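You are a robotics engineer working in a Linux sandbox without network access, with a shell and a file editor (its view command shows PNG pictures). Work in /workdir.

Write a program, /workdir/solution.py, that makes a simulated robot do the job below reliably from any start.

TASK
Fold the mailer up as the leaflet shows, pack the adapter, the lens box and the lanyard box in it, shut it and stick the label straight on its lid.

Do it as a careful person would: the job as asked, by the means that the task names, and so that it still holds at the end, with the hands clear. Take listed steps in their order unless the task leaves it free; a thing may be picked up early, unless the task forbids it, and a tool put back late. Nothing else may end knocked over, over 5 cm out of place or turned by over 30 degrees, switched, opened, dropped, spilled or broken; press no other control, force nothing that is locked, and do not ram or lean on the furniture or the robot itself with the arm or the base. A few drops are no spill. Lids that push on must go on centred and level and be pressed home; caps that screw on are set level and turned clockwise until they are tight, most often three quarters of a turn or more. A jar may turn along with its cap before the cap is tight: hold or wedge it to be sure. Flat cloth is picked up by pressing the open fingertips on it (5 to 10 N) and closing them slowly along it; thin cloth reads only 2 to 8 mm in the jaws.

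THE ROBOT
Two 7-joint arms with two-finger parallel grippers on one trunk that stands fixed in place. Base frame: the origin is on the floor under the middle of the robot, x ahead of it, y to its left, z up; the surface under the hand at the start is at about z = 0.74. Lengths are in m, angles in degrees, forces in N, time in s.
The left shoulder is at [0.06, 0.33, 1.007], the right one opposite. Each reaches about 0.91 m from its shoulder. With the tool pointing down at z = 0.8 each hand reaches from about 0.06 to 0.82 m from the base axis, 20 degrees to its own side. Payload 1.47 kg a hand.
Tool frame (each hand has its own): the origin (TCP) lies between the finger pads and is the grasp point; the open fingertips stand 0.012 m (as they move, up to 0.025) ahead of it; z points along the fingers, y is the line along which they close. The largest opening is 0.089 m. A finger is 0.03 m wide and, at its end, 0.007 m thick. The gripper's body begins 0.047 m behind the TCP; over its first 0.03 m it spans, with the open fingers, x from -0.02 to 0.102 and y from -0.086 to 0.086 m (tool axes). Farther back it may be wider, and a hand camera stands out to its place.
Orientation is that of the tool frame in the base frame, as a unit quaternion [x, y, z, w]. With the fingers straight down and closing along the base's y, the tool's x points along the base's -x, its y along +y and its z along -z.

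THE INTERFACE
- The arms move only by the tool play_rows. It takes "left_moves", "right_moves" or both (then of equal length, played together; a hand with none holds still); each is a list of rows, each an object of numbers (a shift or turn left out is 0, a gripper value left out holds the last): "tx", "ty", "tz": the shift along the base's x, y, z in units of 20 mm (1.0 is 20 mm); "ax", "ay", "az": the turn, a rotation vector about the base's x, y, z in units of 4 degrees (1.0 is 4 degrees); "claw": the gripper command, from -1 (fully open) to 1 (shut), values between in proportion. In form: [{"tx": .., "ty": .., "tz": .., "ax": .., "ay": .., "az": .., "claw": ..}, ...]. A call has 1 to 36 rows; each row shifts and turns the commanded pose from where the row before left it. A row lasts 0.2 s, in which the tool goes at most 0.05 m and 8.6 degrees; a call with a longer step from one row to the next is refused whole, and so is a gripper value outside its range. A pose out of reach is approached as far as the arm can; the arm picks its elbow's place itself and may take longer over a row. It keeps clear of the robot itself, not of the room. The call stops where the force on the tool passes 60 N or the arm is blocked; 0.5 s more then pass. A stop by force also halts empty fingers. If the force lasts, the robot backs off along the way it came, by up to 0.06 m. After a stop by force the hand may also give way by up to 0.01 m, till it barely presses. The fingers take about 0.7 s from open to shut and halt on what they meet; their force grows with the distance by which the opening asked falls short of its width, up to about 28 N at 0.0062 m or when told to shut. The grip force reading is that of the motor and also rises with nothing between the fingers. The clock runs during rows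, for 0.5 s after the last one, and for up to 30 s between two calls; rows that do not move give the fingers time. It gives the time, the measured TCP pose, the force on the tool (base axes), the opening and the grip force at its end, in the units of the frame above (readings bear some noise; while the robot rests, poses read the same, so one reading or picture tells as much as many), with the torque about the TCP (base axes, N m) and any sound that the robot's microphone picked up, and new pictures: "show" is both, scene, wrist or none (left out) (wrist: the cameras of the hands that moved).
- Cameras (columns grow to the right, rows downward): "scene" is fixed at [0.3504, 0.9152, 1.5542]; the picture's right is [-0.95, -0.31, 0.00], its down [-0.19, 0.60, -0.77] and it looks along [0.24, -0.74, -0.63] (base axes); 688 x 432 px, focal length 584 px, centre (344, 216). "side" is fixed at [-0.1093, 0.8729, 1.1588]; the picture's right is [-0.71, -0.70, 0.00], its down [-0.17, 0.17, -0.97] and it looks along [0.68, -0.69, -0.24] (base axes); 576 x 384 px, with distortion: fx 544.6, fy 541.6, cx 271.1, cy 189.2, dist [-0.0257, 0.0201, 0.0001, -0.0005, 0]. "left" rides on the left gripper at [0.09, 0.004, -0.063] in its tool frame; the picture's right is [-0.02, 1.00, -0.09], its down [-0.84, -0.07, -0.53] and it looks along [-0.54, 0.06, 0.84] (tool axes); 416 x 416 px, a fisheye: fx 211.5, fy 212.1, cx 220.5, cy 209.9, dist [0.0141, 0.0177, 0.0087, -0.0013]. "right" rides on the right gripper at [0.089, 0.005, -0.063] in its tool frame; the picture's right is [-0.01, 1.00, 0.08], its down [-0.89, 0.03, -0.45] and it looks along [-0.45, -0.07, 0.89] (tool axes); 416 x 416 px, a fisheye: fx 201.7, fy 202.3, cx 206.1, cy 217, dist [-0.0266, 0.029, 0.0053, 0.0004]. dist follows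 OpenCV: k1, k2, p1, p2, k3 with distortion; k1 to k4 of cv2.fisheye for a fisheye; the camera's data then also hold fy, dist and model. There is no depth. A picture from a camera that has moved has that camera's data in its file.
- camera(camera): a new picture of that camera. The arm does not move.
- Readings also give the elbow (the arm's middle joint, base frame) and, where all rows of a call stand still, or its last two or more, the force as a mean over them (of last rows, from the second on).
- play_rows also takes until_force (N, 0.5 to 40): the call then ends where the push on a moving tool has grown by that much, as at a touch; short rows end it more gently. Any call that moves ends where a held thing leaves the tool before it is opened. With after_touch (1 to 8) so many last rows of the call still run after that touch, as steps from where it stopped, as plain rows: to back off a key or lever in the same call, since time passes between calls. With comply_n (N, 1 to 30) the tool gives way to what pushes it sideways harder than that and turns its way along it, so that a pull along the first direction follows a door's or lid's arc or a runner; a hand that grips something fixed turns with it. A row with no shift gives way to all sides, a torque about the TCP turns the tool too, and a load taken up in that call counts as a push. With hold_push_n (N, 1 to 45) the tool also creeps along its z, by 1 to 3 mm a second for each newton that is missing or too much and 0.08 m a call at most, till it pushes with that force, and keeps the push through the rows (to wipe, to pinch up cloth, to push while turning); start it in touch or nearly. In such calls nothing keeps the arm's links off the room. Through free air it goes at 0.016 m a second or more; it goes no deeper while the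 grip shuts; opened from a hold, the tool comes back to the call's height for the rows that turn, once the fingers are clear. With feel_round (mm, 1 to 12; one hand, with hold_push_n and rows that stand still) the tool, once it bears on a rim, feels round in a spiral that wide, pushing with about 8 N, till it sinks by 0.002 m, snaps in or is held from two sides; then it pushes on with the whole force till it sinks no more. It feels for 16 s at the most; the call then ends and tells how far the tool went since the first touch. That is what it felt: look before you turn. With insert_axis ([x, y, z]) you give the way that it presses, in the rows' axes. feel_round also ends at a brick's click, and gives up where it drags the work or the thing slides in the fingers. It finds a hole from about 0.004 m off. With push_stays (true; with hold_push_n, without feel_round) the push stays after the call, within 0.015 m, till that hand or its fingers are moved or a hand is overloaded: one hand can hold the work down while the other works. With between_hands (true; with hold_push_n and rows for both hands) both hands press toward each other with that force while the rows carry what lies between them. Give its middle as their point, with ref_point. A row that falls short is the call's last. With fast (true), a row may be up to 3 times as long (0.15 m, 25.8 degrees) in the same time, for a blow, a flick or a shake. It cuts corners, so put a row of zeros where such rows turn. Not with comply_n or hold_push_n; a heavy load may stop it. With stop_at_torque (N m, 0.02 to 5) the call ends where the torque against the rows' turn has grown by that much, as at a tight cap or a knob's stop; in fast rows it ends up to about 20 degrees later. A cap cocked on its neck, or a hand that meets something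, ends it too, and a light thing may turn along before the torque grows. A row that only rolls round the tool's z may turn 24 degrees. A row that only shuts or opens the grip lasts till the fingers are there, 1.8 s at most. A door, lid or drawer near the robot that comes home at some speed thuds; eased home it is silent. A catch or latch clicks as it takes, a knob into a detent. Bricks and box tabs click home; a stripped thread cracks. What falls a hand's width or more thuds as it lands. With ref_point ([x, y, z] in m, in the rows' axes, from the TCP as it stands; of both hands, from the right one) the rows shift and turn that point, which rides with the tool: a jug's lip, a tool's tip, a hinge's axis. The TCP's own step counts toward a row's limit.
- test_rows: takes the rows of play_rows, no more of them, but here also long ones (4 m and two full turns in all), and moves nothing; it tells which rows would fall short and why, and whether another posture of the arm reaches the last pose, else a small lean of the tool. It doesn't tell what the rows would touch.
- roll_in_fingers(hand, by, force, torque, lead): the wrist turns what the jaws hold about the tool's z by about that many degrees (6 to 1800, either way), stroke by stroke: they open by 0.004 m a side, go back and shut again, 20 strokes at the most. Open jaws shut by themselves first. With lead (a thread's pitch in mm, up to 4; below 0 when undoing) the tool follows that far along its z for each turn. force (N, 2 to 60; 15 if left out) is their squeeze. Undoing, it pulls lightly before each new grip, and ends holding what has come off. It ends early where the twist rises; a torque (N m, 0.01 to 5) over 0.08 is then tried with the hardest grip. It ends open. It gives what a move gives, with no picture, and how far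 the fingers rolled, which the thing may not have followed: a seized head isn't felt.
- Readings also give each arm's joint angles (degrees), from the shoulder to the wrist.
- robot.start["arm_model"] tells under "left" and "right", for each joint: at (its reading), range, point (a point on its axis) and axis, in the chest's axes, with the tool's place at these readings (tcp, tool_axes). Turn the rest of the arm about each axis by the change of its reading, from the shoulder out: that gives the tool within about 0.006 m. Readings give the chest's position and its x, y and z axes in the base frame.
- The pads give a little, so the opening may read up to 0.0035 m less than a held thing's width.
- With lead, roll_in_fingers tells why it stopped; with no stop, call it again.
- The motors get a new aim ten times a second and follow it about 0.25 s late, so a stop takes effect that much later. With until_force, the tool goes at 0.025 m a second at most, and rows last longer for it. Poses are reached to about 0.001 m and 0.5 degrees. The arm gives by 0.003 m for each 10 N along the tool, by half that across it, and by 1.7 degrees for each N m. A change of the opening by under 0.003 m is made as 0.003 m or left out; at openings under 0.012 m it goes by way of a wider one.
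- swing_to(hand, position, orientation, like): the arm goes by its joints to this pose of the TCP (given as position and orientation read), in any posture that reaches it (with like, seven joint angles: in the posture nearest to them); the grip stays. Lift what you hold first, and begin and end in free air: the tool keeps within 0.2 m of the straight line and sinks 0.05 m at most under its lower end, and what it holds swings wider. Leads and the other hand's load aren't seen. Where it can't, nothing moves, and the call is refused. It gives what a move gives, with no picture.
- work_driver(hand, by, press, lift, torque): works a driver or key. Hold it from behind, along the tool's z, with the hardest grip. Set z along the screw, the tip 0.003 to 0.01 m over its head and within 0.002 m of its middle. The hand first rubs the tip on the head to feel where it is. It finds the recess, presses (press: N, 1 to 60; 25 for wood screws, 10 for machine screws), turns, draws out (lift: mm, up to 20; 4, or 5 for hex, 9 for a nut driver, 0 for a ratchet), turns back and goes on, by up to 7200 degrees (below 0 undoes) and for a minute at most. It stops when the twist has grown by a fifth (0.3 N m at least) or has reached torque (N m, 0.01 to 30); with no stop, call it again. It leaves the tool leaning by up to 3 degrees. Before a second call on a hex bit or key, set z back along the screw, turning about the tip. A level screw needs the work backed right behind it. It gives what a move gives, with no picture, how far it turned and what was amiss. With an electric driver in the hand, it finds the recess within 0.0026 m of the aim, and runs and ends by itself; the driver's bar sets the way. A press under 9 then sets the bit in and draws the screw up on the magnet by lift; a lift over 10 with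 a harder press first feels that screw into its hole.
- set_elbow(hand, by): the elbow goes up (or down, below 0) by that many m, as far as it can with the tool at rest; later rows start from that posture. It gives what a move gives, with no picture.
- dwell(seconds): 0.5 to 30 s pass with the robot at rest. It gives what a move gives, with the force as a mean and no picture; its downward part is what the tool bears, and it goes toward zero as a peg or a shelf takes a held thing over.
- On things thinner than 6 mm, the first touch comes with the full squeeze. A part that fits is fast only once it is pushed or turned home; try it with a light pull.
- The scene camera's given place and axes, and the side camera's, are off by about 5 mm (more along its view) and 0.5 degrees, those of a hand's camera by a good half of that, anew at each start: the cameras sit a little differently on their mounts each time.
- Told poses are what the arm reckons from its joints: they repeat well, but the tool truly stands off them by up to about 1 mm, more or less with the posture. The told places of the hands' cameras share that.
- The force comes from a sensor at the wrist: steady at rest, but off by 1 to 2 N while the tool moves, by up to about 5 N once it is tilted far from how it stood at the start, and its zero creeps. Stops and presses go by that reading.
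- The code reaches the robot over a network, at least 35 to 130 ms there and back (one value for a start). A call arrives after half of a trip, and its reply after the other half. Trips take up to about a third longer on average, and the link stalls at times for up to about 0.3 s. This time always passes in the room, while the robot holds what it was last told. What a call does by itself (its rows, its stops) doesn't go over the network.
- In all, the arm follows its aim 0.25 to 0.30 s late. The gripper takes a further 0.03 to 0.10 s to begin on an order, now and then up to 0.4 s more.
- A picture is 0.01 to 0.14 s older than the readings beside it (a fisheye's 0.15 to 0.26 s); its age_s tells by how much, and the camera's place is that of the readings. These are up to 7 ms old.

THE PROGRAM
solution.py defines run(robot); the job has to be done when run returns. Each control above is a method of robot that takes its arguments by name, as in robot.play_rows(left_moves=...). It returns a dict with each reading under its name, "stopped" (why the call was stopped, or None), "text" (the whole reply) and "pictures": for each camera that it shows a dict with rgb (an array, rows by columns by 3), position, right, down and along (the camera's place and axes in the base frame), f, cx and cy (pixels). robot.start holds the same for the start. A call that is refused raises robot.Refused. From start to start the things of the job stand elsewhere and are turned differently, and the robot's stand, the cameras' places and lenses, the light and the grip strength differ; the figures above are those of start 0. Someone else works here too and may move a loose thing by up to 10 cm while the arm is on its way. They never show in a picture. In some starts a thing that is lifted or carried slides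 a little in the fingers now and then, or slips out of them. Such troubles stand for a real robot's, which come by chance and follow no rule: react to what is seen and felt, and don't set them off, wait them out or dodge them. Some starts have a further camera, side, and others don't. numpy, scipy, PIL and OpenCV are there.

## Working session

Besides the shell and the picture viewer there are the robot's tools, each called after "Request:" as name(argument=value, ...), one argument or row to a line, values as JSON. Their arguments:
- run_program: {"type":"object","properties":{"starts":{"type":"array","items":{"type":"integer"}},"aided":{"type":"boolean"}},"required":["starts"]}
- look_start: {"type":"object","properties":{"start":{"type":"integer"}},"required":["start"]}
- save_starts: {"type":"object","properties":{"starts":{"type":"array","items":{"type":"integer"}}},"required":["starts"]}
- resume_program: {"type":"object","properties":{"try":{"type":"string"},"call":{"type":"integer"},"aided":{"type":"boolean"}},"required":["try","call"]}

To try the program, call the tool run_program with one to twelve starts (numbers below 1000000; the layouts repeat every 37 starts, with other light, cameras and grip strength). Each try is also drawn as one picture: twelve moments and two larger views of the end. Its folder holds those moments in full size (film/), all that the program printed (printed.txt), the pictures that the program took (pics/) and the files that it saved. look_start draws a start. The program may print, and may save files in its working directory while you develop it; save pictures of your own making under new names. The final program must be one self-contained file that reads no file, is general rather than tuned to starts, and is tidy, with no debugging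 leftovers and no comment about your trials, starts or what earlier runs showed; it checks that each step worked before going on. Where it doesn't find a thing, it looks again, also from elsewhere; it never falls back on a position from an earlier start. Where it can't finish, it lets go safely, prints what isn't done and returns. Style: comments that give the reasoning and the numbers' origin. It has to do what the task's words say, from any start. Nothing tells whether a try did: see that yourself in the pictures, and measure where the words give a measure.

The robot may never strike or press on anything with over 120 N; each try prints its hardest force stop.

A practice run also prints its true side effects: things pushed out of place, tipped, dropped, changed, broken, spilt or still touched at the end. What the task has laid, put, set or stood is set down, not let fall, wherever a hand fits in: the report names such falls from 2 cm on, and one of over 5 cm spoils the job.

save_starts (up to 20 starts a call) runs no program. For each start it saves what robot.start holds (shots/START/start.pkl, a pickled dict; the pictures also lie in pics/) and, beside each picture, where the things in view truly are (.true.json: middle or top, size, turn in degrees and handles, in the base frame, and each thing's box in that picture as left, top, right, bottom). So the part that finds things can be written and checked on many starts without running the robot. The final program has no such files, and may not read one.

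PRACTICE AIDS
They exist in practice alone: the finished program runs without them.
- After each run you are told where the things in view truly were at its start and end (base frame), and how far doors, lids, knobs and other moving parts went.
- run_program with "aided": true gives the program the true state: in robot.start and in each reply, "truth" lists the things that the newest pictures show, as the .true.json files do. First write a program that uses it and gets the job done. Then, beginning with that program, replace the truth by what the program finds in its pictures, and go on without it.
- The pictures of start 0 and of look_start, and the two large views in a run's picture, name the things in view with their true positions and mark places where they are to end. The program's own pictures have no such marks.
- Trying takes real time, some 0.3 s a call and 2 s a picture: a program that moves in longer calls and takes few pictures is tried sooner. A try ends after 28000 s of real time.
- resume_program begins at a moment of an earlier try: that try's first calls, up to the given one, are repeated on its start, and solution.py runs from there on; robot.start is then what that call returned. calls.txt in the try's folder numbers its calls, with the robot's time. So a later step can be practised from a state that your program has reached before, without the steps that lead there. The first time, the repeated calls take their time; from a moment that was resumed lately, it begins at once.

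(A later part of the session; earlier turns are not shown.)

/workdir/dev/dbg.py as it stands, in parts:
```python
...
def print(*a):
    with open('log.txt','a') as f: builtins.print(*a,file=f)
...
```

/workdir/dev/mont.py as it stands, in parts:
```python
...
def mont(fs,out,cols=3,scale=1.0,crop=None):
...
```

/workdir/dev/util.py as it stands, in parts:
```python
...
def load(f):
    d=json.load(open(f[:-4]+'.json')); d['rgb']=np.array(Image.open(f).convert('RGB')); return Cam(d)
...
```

```bash
cd /workdir; cat mk.sh lg.sh; cat dev/aid.py dev/dbg.py
```

```text
#!/bin/bash
# usage: mk.sh dev/xN.py ...
cd /workdir; cat src/*.py dev/armstart.py dev/dbg.py "$@" > solution.py && python -c "exec(open('/workdir/solution.py').read())"
#!/bin/bash
cd /workdir; for d in $(ls -d runs/*|tail -${1:-1}); do echo "== $d"; cat $d/log.txt | sed 's/ [LR][FB]E=\(89\|90\)//g; s/ [LR][A-Z][A-Z]=1\b//g; s/ [LR]OW=90//g; s/ [LR]IW=8[45]//g; s/ [LR]WT=9[45]//g; s/\[ */[/g; s/  */ /g; s/; the commanded pose is now.*//' | cut -c1-250; done; date
class Aided(Job):
    guard=14; both=False
    def note(s,label,side=None):
        if side:
            SPY.camera(camera=HAND[side])
            if s.both: f=SPY.fresh; SPY.camera(camera=HAND[-side]); SPY.fresh|=f
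        rep(label)
        F=SPY.frame()
        if s.guard and (np.linalg.norm(F.origin-s.frame.origin)>s.guard or abs(wrap(F.yaw-s.frame.yaw))>s.guard/2): raise SystemExit
    def locate(s,side):
        SPY.camera(camera=HAND[side]); s.frame=SPY.frame(); s.angles=SPY.angles()
def begin(robot):
    global SPY,H
    SPY=Spy(robot); J=Aided(SPY); H=J.hands
    for c in ('scene','left','right'):
        if 'mailer' in SPY.T: break
        SPY.camera(camera=c)
    if SPY.last['clock']>1: SPY.z0=740.0
    SPY.T.setdefault('mailer',dict(centre=[0.473,-0.03,0.741],yaw=-94,foot_top_z=[0.74,0.743]))
    J.frame=SPY.frame(); H.ceiling=SPY.z0+160; return J
def swap(J,s):
    "s is to work, -s (which worked) to hold"
    J.go(s,J.releasing(s)+[J.at(s,(60,-70,120),aim(0,10)),J.at(s,(190,-70,120),aim(0,10))],[J.at(-s,(220,-40,130),aim(180,30))])
    H.swing(HAND[s],J.at(s,(190,0,110),aim(180,30))); H.swing(HAND[-s],J.at(-s,(190,-70,120),aim(0,15))); J.locate(s); hold(J,s)
def hold(J,s):
    J.go(-s,[J.at(-s,(60,-65,110),aim(0,10),32)]+J.gripping(-s)+[J.rim_grip(-s,push=7*DOWN)]); J.locate(s)
def let_go(J,s,opening,back):
    h=HAND[s]; t=H.tool(h); p=H.position(h)
    J.go(s,[Way(p,t,rows=2),Way(opening=opening),Way(p-back*t[:,2])])
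# ---- dev only
import builtins, time, pickle
np.set_printoptions(precision=1,suppress=True,linewidth=200)
def print(*a):
    with open('log.txt','a') as f: builtins.print(*a,file=f)
SHORT={'front wall':'F','back wall':'B','lid':'lid','tuck flap':'tuck'}
def short(n):
    n=n[7:]
    return SHORT.get(n) or ''.join(w[0] for w in n.split()).upper()
def myname(n):
    n=n[7:]
    return n.replace('wall top','top').replace(' wall','').replace(' flap','').replace('lid wing','wing')
class Spy:
    def __init__(s,robot):
        s.r=robot; s.start=dict(robot.start); s.start.setdefault('arm_model',ARM_START['arm_model']); s.Refused=robot.Refused
        s.n=0; s.T={}; s.fresh=set(); s.take(robot.start); s.rec=[]; s.last=s.start
        if 'left_position' not in s.start: s.start.update(s.dwell(seconds=0.5))
    def take(s,r):
        s.fresh=set()
        for t in r.get('truth') or []: s.T[t['name']]=t; s.fresh.add(t['name'])
    def __getattr__(s,name):
        def f(**kw):
            r=getattr(s.r,name)(**kw); s.n+=1; s.take(r)
            if 'clock' in r: s.last=r
            if r.get('stopped') and 'as much as was asked' not in r['stopped']: print(f'  [{s.n}] STOP',r['stopped'][:150])
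            ex=[l for l in r['text'].split('\n') if not l.startswith(('left_','right_','left joints','right joints','chest','clock','stop','taken'))]
            if ex: print(f'  [{s.n}] {name}:',str(ex)[:400])
            return r
        return f
    def state(s,all=False):
        m=s.T.get('mailer',{})
        return f"M{m.get('centre')} y{m.get('yaw')} t{m.get('tilt')} "+' '.join(f"{short(n)}={t['now']:.0f}" for n,t in sorted(s.T.items()) if 'now' in t and abs(t['now'])>0.9 and (all or n in s.fresh))
    def angles(s): return {myname(n):t['now'] for n,t in s.T.items() if 'now' in t}
    def frame(s):
        m=s.T['mailer']; o=1000*np.array(m['centre']); 
        if not 'z0' in s.__dict__: s.z0=1000*m['foot_top_z'][0]
        o[2]=s.z0; return Frame(o,m['yaw'])
def rep(label):
    r=SPY.last; F=SPY.frame() if SPY.T else Frame([0,0,0],-90); out=[]
    for h in HANDS:
        R=Rotation.from_quat(r[h+'_orientation']).as_matrix(); w=1000*r[h+'_gripper_width']
        out+=[h[0].upper(),np.round(F.local(1000*np.array(r[h+'_position'])+R[:,2]*finger_length(w))).astype(int),f'w{w:.0f}',np.array(r[h+'_ft_force'])@F.axes]
    print(SPY.n,r['clock'],label,*out,SPY.state())
```

```bash
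cd /workdir && cat dev/x7.py dev/x9.py dev/x10.py dev/x16.py dev/x18.py; cat dev/geom.py dev/util.py dev/mont.py dev/summ.py dev/top.py; head -c 300 dev/armstart.py
```

```text
def run(robot):
    J=begin(robot); F=J.frame; G=Frame([510,-25,F.origin[2]],-93.3)
    J.carry_blank(1,[Frame(F.origin+(G.origin-F.origin)*t,F.yaw+(G.yaw-F.yaw)*t) for t in np.linspace(0,1,4)[1:]]); J.locate(1)
    H.swing('right',J.at(1,(90,25,120),aim(0,20))); H.swing('left',J.at(-1,(80,-100,120),aim(90,0,-40)))
    J.fold_front(-1); H.swing('left',J.at(-1,(190,60,130),aim(180,35))); J.locate(-1)
    J.fold_back(-1); J.locate(-1)
    for s in (-1,1):
        J.go(-s,J.gripping(-s)+[J.rim_grip(-s,push=6*DOWN)]); J.locate(s)
        J.fold_ears(s); J.roll_side(s)
        J.go(-s,J.releasing(-s)+[J.at(-s,(190,-40,120),aim(0,10))])
        if s<0:
            H.swing('right',J.at(1,(190,0,110),aim(180,30))); H.swing('left',J.at(-1,(150,-50,120),aim(0,15))); J.locate(1)
    J.note('end',1)
def run(robot):
    J=begin(robot); J.locate(-1)
    J.roll_side(-1)
    let_go(J,1,50,100); J.go(1,[J.at(1,(220,-20,140),aim(0,30))])
    H.swing('right',J.at(1,(190,0,110),aim(180,30))); H.swing('left',J.at(-1,(190,-70,120),aim(0,15))); J.locate(1); hold(J,1)
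    assert SPY.angles()['left top']>80
    J.fold_ears(1); J.raise_side(1); J.locate(1); J.roll_side(1)
    J.go(-1,J.releasing(-1)); J.packed=[1]; hold(J,1)
    J.fold_wing(1)
def run(robot):
    J=begin(robot); J.packed=[1]; J.guard=30; J.locate(1); J.locate(-1)
    b=J.backstop(1)
    J.both=True
    J.shut_lid(-1); J.go(1,b[::-1]); SPY.camera(camera='scene'); J.locate(1); print(SPY.state(True))
def lab():
    l=SPY.T['label']; return Frame(np.r_[1000*np.array(l['centre'][:2]),SPY.z0+75.5],l['yaw'])
def run(robot):
    J=begin(robot); J.guard=0; SPY.camera(camera='scene'); SPY.camera(camera='right'); G=lab()
    k=int(abs(robot.start['pictures']['scene']['position'][0])*1e4)
    U,V=CASES.get(k,(30,-8)); print(k,U,V)
    def note(t):
        SPY.camera(camera='right'); l=SPY.T['label']; f=SPY.T.get('label feeder',l)
        print(SPY.n,t,H.force("right")@G.axes,H.opening("right"),"label",G.local(1000*np.array(l['centre'])),l['yaw']-G.yaw,l['tilt'],'tip',G.local(H.fingertips('right')),'feeder',G.local(1000*np.array(f['centre']))-(0,53,-38),f['yaw']-G.yaw,f['tilt'])
    def w(v,z=0,o=0,a=6,u=U,r=0,**k): return H.way('right',G,vec(u,v,z),turn((0,1,0),r)@aim(0,0,a-90),o,**k)
    H.swing('right',w(-80,50,20,35)); J.go(1,[w(-45,6,20),PAUSE]); f0=H.force('right')
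    J.go(1,[w(V,0,20,rows=4),w(V,rows=4),PAUSE])
    for z in range(0,15):
        st=J.go(1,[w(V,z,r=-np.sign(U)*min(z/3,5),rows=2),PAUSE])
        f=np.linalg.norm(H.force('right')-f0); 
        print(f"{z} {f:.0f} {(H.force('right')-f0)@G.axes} w{H.opening('right'):.1f} {G.local(H.fingertips('right'))} T{H.reply['right_ft_torque']@G.axes*1000}")
        if st or (f<2 and z>3): break
    note('end')
CASES= {3504: (-36, -6.5), 9143: (36, -6.5), 3389: (36, -13)}
def run(robot):
    J=begin(robot); z0=740; top=z0+190; shots=[]
    def shot(s,tag):
        SPY.dwell(seconds=0.5); r=SPY.camera(camera=HAND[s])
        shots.append(dict(tag=tag,hand=HAND[s],picture=r['pictures'][HAND[s]],reply={k:v for k,v in SPY.last.items() if k not in('pictures','truth')}))
    def to(s,F,tip,tool,o=OPEN): return H.travel(HAND[s],H.way(HAND[s],F.mirrored(s),tip,tool,o),top)
    S=Frame((0,0,z0),-90)
    for s in (1,-1): to(s,S,(190,420,260),aim(90,0,-30))
    for s in (1,-1): shot(s,'survey')
    C=Frame(J.frame.point((0,40,0)),-90)
    for s in (-1,1):
        to(-s,S,(380,400,230),aim(90))
        for tip,tool in (((30,0,170),aim(0)),((30,-50,150),aim(90,0,-10)),((190,0,150),aim(180,30))):
            to(s,C,tip,tool); shot(s,'cal')
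        if s<0:
            for n in ('adapter','lens box','lanyard box'):
                t=SPY.T[n]; p=np.r_[1000*np.array(t['centre'][:2]),z0]; out=heading(*(p-H.arms['left'].shoulder)[:2])
                I=Frame(p,out-90); H.travel('left',H.way('left',I,(0,-50,110),aim(90,0,-15),OPEN),z0+120); shot(s,n)
                a=wrap(t['yaw']+90-out,180); I=Frame(p,out+a+90)
                H.travel('left',H.way('left',I,(0,-14,85),aim(-90,0,-12),OPEN),z0+120); shot(s,n)
    l=SPY.T['label']; G=Frame(np.r_[1000*np.array(l['centre'][:2]),z0+75],l['yaw'])
    to(1,G,(0,-100,45),aim(90,0,-55)); shot(1,'label'); print(H.joints('right'))
    to(1,G,(32,-70,40),aim(0,0,-60),20); shot(1,'label2'); print(H.joints('right'))
    J.go(1,[H.way('right',G,(32,-50,2),aim(0,0,-84),20)]); shot(1,'label3'); print(H.joints('right'),SPY.last['clock'])
    pickle.dump(dict(shots=shots,T=SPY.T,start={k:v for k,v in robot.start.items() if k!='pictures'}),open('shots.pkl','wb'))
"design-time clearance checks"
import sys
for f in ('a_head','b_arm','c_model'): exec(open(f'/workdir/src/{f}.py').read())
def _box(x0,x1,y0,y1,z0,z1,st=3):
    g=[np.linspace(a,b,int(abs(b-a)/st)+2) for a,b in((x0,x1),(y0,y1),(z0,z1))]
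    P=np.stack(np.meshgrid(*g,indexing='ij'),-1); m=np.ones(P.shape[:3],bool); m[1:-1,1:-1,1:-1]=False
    return P[m]
def _link(a,b,hx,r):
    return np.vstack([_box(-hx,hx,p[0]-r,p[0]+r,p[1]-r,p[1]+r,4) for p in np.linspace(a,b,10)])
def gripper(w):
    zt=finger_length(w); G={}; h=w/2
    el=(51+35*(w/OPEN)**0.8-5, -44-26*w/OPEN)
    for s,n in((1,'+'),(-1,'-')):
        G['finger'+n]=np.vstack([_box(-15,15,h,h+6.5,zt-12,zt),_box(-15.5,15.5,h,h+12.5,zt-42,zt-12)])*[1,s,1]
        G['link'+n]=np.vstack([_link((h+8,zt-46),(h+22,zt-62),13,5),_link((h+8,zt-46),(20,-85),13,5),_link((h+22,zt-62),el,7,5),_link(el,(45,-88),7,5)])*[1,s,1]
    B=_box(-1,1,-51,51,-145,-42,4); B=_box(-30,30,-51,51,-145,-42,4); B[:,0]*=(22+15*(-42-B[:,2])/103)/30; G['body']=B
    a,z=np.meshgrid(np.arange(0,360,6),np.arange(-290,-144,4)); G['wrist']=np.stack([42*cos(a),42*sin(a),z],-1).reshape(-1,3)
    G['cam']=np.vstack([_box(-13,13,-13,13,-13,13)@turn((0,1,0),30)+[97,4,-74]]+[_box(-4,4,-4,4,-4,4)+p for p in np.linspace([35,4,-125],[90,4,-80],12)])
    G['box']=_box(-57,-32,-17,17,-122,-82)
    return G
def poly_dist(P,poly):
    A=poly[:,:2];B=np.roll(A,-1,0);p=P[:,None,:2];d=B-A
    t=np.clip(((p-A)*d).sum(-1)/(d*d).sum(-1),0,1); e=np.linalg.norm(p-A-t[...,None]*d,axis=-1).min(1)
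    c=((A[:,1]>p[...,1])!=(B[:,1]>p[...,1]))&(p[...,0]<A[:,0]+(p[...,1]-A[:,1])*d[:,0]/np.where(d[:,1]==0,1e-9,d[:,1]))
    e[c.sum(1)%2==1]=0
    return np.hypot(e,np.maximum(np.abs(P[:,2]-CARD/2)-CARD/2,0))
def place(tip,tool,w,pad=None):
    side=0 if pad is None else np.sign(np.array(pad)@tool[:,1])
    p=np.array(tip)-tool@vec(0,side*w/2,finger_length(w))
    return {k:v@tool.T+p for k,v in gripper(w).items()}
def clear(angles,tip,tool,w,pad=None,lim=15):
    G=place(tip,tool,w,pad); poses=panel_poses(angles); out=[]
    for k,P in G.items():
        if P[:,2].min()<lim: out.append((P[:,2].min(),k,'table'))
        for n,pn in PANELS.items():
            R,t=poses[n]; Q=(P-t)@R; Q=Q[np.abs(Q[:,2])<lim+3]
            if len(Q):
                d=poly_dist(Q,pn.outline).min()
                if d<lim: out.append((d,k,n))
    return ', '.join(f'{k}/{n} {d:.0f}' for d,k,n in sorted(out))
np.set_printoptions(precision=1,suppress=True,linewidth=200)
def pdist(angles,name,G):
    R,t=panel_poses(angles)[name]; Q=(np.vstack(list(G.values()))-t)@R; Q=Q[np.abs(Q[:,2])<10]
    return poly_dist(Q,PANELS[name].outline).min() if len(Q) else 9
def sweep(angles,name,wps,step=1,n=8,lim=8):
    "pushes panel `name` along the waypoints (tip,tool,w)"
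    angles=dict(angles); last=wps[0]
    for wp in wps:
        for t in np.linspace(0,1,n+1)[1:]:
            tip=np.array(last[0])*(1-t)+np.array(wp[0])*t; tool=from_rotvec(t*turn_between(last[1],wp[1]))@last[1]; w=last[2]*(1-t)+wp[2]*t
            G=place(tip,tool,w); k=0
            while pdist(angles,name,G)<0.4 and k<60: angles[name]=angles.get(name,0)+step; k+=1
        last=wp; print(wp[0],name,angles.get(name,0),'|',clear(angles,*wp,lim=lim))
    return angles
from lib0 import *
import glob,json
from PIL import Image
def load(f):
    d=json.load(open(f[:-4]+'.json')); d['rgb']=np.array(Image.open(f).convert('RGB')); return Cam(d)
def grid(out,u0,u1,v0,v1,sc,step=10):
    out=np.ascontiguousarray(out); g=out.copy()
    for u in range(int(np.ceil(u0/step))*step,int(u1),step):
        x=int(round((u-u0)*sc)); cv2.line(g,(x,0),(x,out.shape[0]),(0,0,255) if u%50 else (255,0,0),1)
    for v in range(int(np.ceil(v0/step))*step,int(v1),step):
        y=int(round((v1-v)*sc)); cv2.line(g,(0,y),(out.shape[1],y),(0,0,255) if v%50 else (255,0,0),1)
    out=cv2.addWeighted(out,0.75,g,0.25,0)
    for u in range(int(np.ceil(u0/step))*step,int(u1),step): cv2.putText(out,str(u),(int((u-u0)*sc)-8,10),0,0.35,(255,0,0))
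    for v in range(int(np.ceil(v0/step))*step,int(v1),step): cv2.putText(out,str(v),(0,int((v1-v)*sc)+3),0,0.35,(255,0,0))
    return out
import sys,glob,json
from PIL import Image, ImageDraw
import numpy as np
def mont(fs,out,cols=3,scale=1.0,crop=None):
    ims=[]
    for f in fs:
        im=Image.open(f).convert('RGB') if isinstance(f,str) else Image.fromarray(f)
        if crop: im=im.crop(crop)
        if scale!=1: im=im.resize((int(im.width*scale),int(im.height*scale)),Image.LANCZOS)
        if isinstance(f,str): ImageDraw.Draw(im).text((3,3),f.split('/')[-1],fill=(255,0,0))
        ims.append(im)
    w=max(i.width for i in ims);h=max(i.height for i in ims)
    M=Image.new('RGB',(w*min(cols,len(ims)),h*((len(ims)+cols-1)//cols)))
    for i,im in enumerate(ims): M.paste(im,(w*(i%cols),h*(i//cols)))
    M.save(out)
if __name__=='__main__':
    import argparse
    a=argparse.ArgumentParser();a.add_argument('fs',nargs='+');a.add_argument('-o',default='/workdir/tmp/a.png');a.add_argument('-c',type=int,default=3);a.add_argument('-s',type=float,default=1);a.add_argument('-b',default=None)
    a=a.parse_args(); mont(a.fs,a.o,a.c,a.s,tuple(map(int,a.b.split(','))) if a.b else None)
import json,pickle,glob,sys
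import numpy as np
def truth(s):
    T={}
    for f in glob.glob(f'/workdir/shots/{s}/pics/*.true.json'):
        for t in json.load(open(f))['things']: T[t['name']]=t
    return T
if __name__=='__main__':
  names=set()
  for s in range(20):
    T=truth(s); names|=set(T)
    st=pickle.load(open(f'/workdir/shots/{s}/start.pkl','rb'))
    print(s,'L',st['left_position'],'R',st['right_position'],list(st['pictures']), st['pictures']['scene']['position'])
    for n in T:
        if 'size' in T[n] and 'centre' in T[n]: print('   ',n,T[n]['centre'],T[n]['size'],T[n]['yaw'],T[n]['tilt'])
  print(names)
import sys; sys.path.insert(0,'/workdir/dev')
from util import *; from summ import truth; from mont import mont
ims=[]
for s in sys.argv[1:]:
    T=truth(s); z=T['mailer']['foot_top_z'][0]; c=load(f'/workdir/shots/{s}/pics/000_scene.png')
    X,Y=np.meshgrid(np.arange(1.0,0.28,-0.003),np.arange(0.7,-0.7,-0.003),indexing='ij')
    im=np.ascontiguousarray(c.sample(np.stack([X,Y,X*0+z],-1)))
    for x in (0.4,0.6,0.8):
        for y in np.arange(-0.6,0.61,0.2): cv2.circle(im,(int((0.7-y)/0.003),int((1-x)/0.003)),1,(255,0,0),-1)
    l=T['label']; a=np.radians(l['yaw']); u=np.array([np.cos(a),np.sin(a)]); v=np.array([-u[1],u[0]]); ce=np.array(l['centre'][:2])+0.053*v
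    P=np.array([ce+0.06*(i*u+j*v) for i,j in((1,1),(1,-1),(-1,-1),(-1,1))]); cv2.polylines(im,[np.stack([(0.7-P[:,1])/0.003,(1-P[:,0])/0.003],-1).astype(np.int32)],True,(0,255,0))
    cv2.putText(im,s,(5,20),0,0.7,(255,0,0),2); ims.append(im)
mont(ims,'/workdir/tmp/a.png',3)
ARM_START={'arm_model': {'left': {'at': [-38.01, -15.47, -11.89, 122.51, -3.23, 72.74, 131.5], 'range': [[-175.0, 175.0], [-116.0, 118.0], [-175.0, 175.0], [-3.0, 181.0], [-175.0, 175.0], [-95.0, 178.0], [-175.0, 175.0]], 'point': [[0.06, 0.33, 0.0], [0.06, 0.33, 0.0], [-0.0016, 0.2819, 0.2824], [0.
```

```bash
cd /workdir && python -c "
import pickle,numpy as np
d=pickle.load(open('runs/063_start31/shots.pkl','rb'))
print(d.keys())
for s in d['shots']: print(s['tag'],s['hand'],{k:v for k,v in s['picture'].items() if k!='rgb'} if s['tag']=='survey' else '')
for n,t in d['T'].items(): print(t)
"; cat shots/31/pics/*scene.true.json | head -c 1500
```

```text
dict_keys(['shots', 'T', 'start'])
survey right {'position': array([ 0.4568, -0.1937,  1.108 ]), 'right': array([ 0.0755, -0.9953, -0.0611]), 'down': array([-0.9962, -0.0726, -0.0476]), 'along': array([ 0.0429,  0.0644, -0.997 ]), 'f': 213.2, 'cx': 211.9, 'cy': 199.8, 'fy': 213.8, 'dist': array([-0.0285,  0.0295,  0.0084, -0.0004]), 'model': 'fisheye', 'age_s': 0.198}
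survey left {'position': array([0.4523, 0.1853, 1.1061]), 'right': array([-0.0844, -0.9953,  0.0475]), 'down': array([-0.9949,  0.0868,  0.0505]), 'along': array([-0.0545, -0.043 , -0.9976]), 'f': 192.6, 'cx': 196.9, 'cy': 209.3, 'fy': 193.1, 'dist': array([ 0.0093,  0.0257,  0.0107, -0.0001]), 'model': 'fisheye', 'age_s': 0.179}
cal left 
cal left 
cal left 
adapter left 
adapter left 
lens box left 
lens box left 
lanyard box left 
lanyard box left 
cal right 
cal right 
cal right 
label right 
label2 right 
label3 right 
{'name': 'mailer', 'centre': [0.469, 0.052, 0.746], 'size': [0.186, 0.093, 0.003], 'yaw': -90.0, 'tilt': 0, 'foot_top_z': [0.745, 0.748]}
{'name': 'adapter', 'centre': [0.519, 0.421, 0.763], 'size': [0.043, 0.056, 0.028], 'yaw': -13.0, 'tilt': 0, 'foot_top_z': [0.749, 0.777]}
{'name': 'mailer inside', 'top': [0.473, 0.052, 0.748], 'size': [0.142, 0.066], 'yaw': -90.0}
{'name': 'lens box', 'centre': [0.423, 0.389, 0.76], 'size': [0.04, 0.058, 0.021], 'yaw': 154.0, 'tilt': 0, 'foot_top_z': [0.749, 0.77]}
{'name': 'lanyard box', 'centre': [0.604, 0.48, 0.758], 'size': [0.037, 0.063, 0.018], 'yaw': 66.0, 'tilt': 0, 'foot_top_z': [0.749, 0.767]}
{'name': 'label', 'centre': [0.527, -0.247, 0.82], 'size': [0.08, 0.06, 0.0], 'yaw': -69.0, 'tilt': 0, 'foot_top_z': [0.82, 0.821]}
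{'name': 'picking tray', 'centre': [0.536, 0.425, 0.75], 'size': [0.126, 0.312, 0.01], 'yaw': -67.0, 'tilt': 0, 'foot_top_z': [0.745, 0.755]}
{'name': 'mailer left inner wall', 'centre': [0.469, 0.239, 0.746], 'handles': [[0.47, 0.26, 0.746]], 'moves': 'turns', 'axis': [1.0, 0.0, 0.0], 'pivot': [0.469, 0.21, 0.746], 'now': -0.0, 'shut_open': [90.0, 0.0]}
{'name': 'mailer right outer wall', 'centre': [0.469, -0.07, 0.746], 'moves': 'turns', 'axis': [-1.0, 0.0, 0.0], 'pivot': [0.469, -0.041, 0.746], 'now': -0.0, 'shut_open': [90.0, 0.0]}
{'name': 'mailer right front ear', 'centre': [0.395, -0.058, 0.746], 'handles': [[0.399, -0.072, 0.746]], 'moves': 'turns', 'axis': [-1.0, 0.0, 0.0], 'pivot': [0.393, -0.037, 0.746], 'now': -0.0, 'shut_open': [90.0, 0.0]}
{'name': 'mailer right wall top', 'centre': [0.469, -0.103, 0.746], 'moves': 'turns', 'axis': [-1.0, 0.0, 0.0], 'pivot': [0.469, -0.099, 0.746], 'now': -0.0, 'shut_open': [90.0, 0.0]}
{'name': 'mailer right back ear', 'centre': [0.543, -0.058, 0.746], 'handles': [[0.539, -0.072, 0.746]], 'moves': 'turns', 'axis': [-1.0, 0.0, 0.0], 'pivot': [0.545, -0.038, 0.746], 'now': 0.0, 'shut_open': [90.0, 0.0]}
{'name': 'mailer front wall', 'centre': [0.394, 0.052, 0.746], 'moves': 'turns', 'axis': [0.0, 1.0, 0.0], 'pivot': [0.423, 0.052, 0.746], 'now': 0.0, 'shut_open': [90.0, 0.0]}
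{'name': 'mailer back wall', 'centre': [0.545, 0.052, 0.746], 'moves': 'turns', 'axis': [0.0, -1.0, 0.0], 'pivot': [0.516, 0.052, 0.746], 'now': -0.0, 'shut_open': [90.0, 0.0]}
{'name': 'mailer right inner wall', 'centre': [0.469, -0.134, 0.746], 'handles': [[0.469, -0.155, 0.746]], 'moves': 'turns', 'axis': [-1.0, 0.0, 0.0], 'pivot': [0.469, -0.106, 0.746], 'now': -0.0, 'shut_open': [90.0, 0.0]}
{'name': 'mailer left wall top', 'centre': [0.469, 0.207, 0.746], 'moves': 'turns', 'axis': [1.0, 0.0, 0.0], 'pivot': [0.469, 0.204, 0.746], 'now': -0.0, 'shut_open': [90.0, 0.0]}
{'name': 'label feeder', 'centre': [0.577, -0.228, 0.782], 'size': [0.12, 0.118, 0.075], 'yaw': -69.0, 'tilt': 0, 'foot_top_z': [0.745, 0.82]}
{'name': 'mailer right lid wing', 'centre': [0.618, -0.051, 0.746], 'handles': [[0.627, -0.071, 0.746]], 'moves': 'turns', 'axis': [-1.0, 0.0, 0.0], 'pivot': [0.617, -0.03, 0.746], 'now': 0.0, 'shut_open': [90.0, 0.0]}
{'name': 'mailer left front ear', 'centre': [0.395, 0.162, 0.746], 'handles': [[0.399, 0.177, 0.746]], 'moves': 'turns', 'axis': [1.0, 0.0, 0.0], 'pivot': [0.393, 0.142, 0.746], 'now': -0.0, 'shut_open': [90.0, 0.0]}
{'name': 'mailer left outer wall', 'centre': [0.469, 0.175, 0.746], 'moves': 'turns', 'axis': [1.0, 0.0, 0.0], 'pivot': [0.469, 0.146, 0.746], 'now': -0.0, 'shut_open': [90.0, 0.0]}
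{'name': 'mailer left back ear', 'centre': [0.543, 0.162, 0.746], 'handles': [[0.54, 0.177, 0.746]], 'moves': 'turns', 'axis': [1.0, 0.0, 0.0], 'pivot': [0.546, 0.142, 0.746], 'now': 0.0, 'shut_open': [90.0, 0.0]}
{'name': 'mailer left lid wing', 'centre': [0.618, 0.155, 0.746], 'handles': [[0.627, 0.175, 0.746]], 'moves': 'turns', 'axis': [1.0, 0.0, 0.0], 'pivot': [0.617, 0.134, 0.746], 'now': 0.0, 'shut_open': [90.0, 0.0]}
{'name': 'mailer lid', 'centre': [0.619, 0.052, 0.746], 'moves': 'turns', 'axis': [0.0, -1.0, 0.0], 'pivot': [0.574, 0.052, 0.746], 'now': -0.0, 'shut_open': [90.0, 0.0]}
{'name': 'blue work board', 'centre': [0.777, 0.401, 0.527], 'size': [0.479, 0.281, 0.033], 'yaw': -91.0, 'tilt': 0, 'foot_top_z': [0.51, 0.543]}
{"time_s": 0.0, "things": [{"name": "mailer", "centre": [0.469, 0.052, 0.746], "size": [0.186, 0.093, 0.003], "yaw": -90.0, "tilt": 0, "foot_top_z": [0.745, 0.748], "box": [379, 231, 479, 297]}, {"name": "adapter", "centre": [0.519, 0.421, 0.763], "size": [0.043, 0.056, 0.028], "yaw": -13.0, "tilt": 0, "foot_top_z": [0.749, 0.777], "box": [235, 319, 276, 357]}, {"name": "mailer inside", "top": [0.473, 0.052, 0.748], "size": [0.142, 0.066], "yaw": -90.0}, {"name": "lens box", "centre": [0.423, 0.389, 0.76], "size": [0.04, 0.058, 0.021], "yaw": 154.0, "tilt": 0, "foot_top_z": [0.749, 0.77], "box": [287, 347, 329, 383]}, {"name": "lanyard box", "centre": [0.604, 0.48, 0.758], "size": [0.037, 0.063, 0.018], "yaw": 66.0, "tilt": 0, "foot_top_z": [0.749, 0.767], "box": [184, 308, 211, 348]}, {"name": "label", "centre": [0.527, -0.247, 0.82], "size": [0.08, 0.06, 0.0], "yaw": -69.0, "tilt": 0, "foot_top_z": [0.82, 0.821], "box": [484, 155, 520, 178]}, {"name": "picking tray", "centre": [0.536, 0.425, 0.75], "size": [0.126, 0.312, 0.01], "yaw": -67.0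, "tilt": 0, "foot_top_z": [0.745, 0.755], "box": [150, 285, 349, 403]}, {"name": "mailer left inner wall", "centre": [0.469, 0.239, 0.746], "handles": [[0.47, 0.26, 0.746]], "moves": "turns", "axis": [1.0, 0.0, 0.0], "pivot": [0.469, 0.21, 0.746], "now": -0.0, "shut_open": [90.0, 0.0], "box": [332, 287, 388, 329]}, {"name": "mailer right outer wall", "centre": [0.469, -0.07, 0.746], "moves": "turns", "axis": [-1.0, 0.0, 0.0], "pivot": [0
```

```bash
cd /workdir && cat > dev/shotsm.py <<'E'
import sys,pickle; sys.path.insert(0,'/workdir/dev')
from mont import mont
d=pickle.load(open(sys.argv[1],'rb')); S=d['shots']
idx=[int(a) for a in sys.argv[2:]] or range(len(S))
mont([S[i]['picture']['rgb'] for i in idx],'/workdir/tmp/a.png',4)
E
python dev/shotsm.py runs/063_start31/shots.pkl 0 1 2 3 4 5 6 8 10 14 15 16
```

```text
(no output)
```

View /workdir/tmp/a.png

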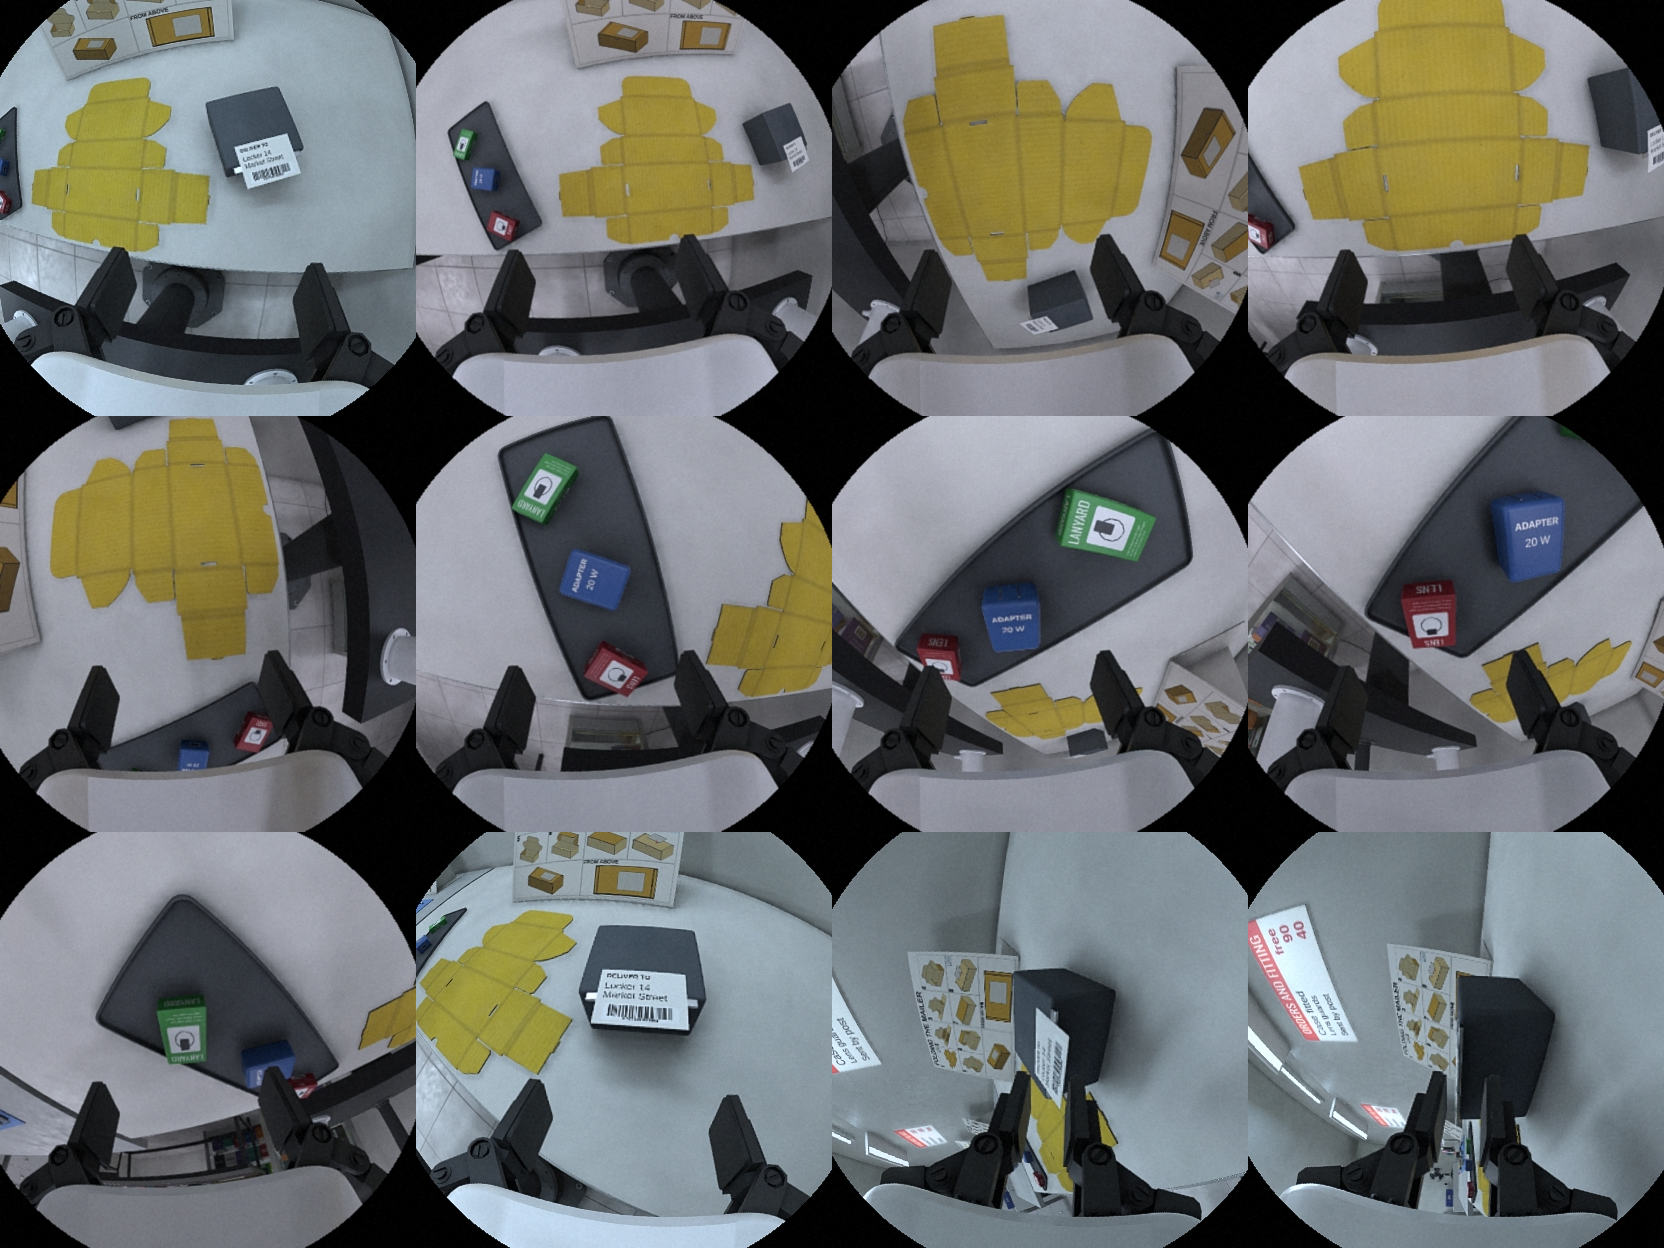

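```bash
cd /workdir && python -c "
import sys,pickle; sys.path.insert(0,'/workdir/dev')
from mont import mont
ims=[]
for s in (8,14,35,44):
    S=pickle.load(open(f'runs/063_start{s}/shots.pkl','rb'))['shots']
    ims+=[S[i]['picture']['rgb'] for i in (1,0,7,12,14)]
mont(ims,'/workdir/tmp/a.png',5,0.8)
"
```

```text
(no output)
```

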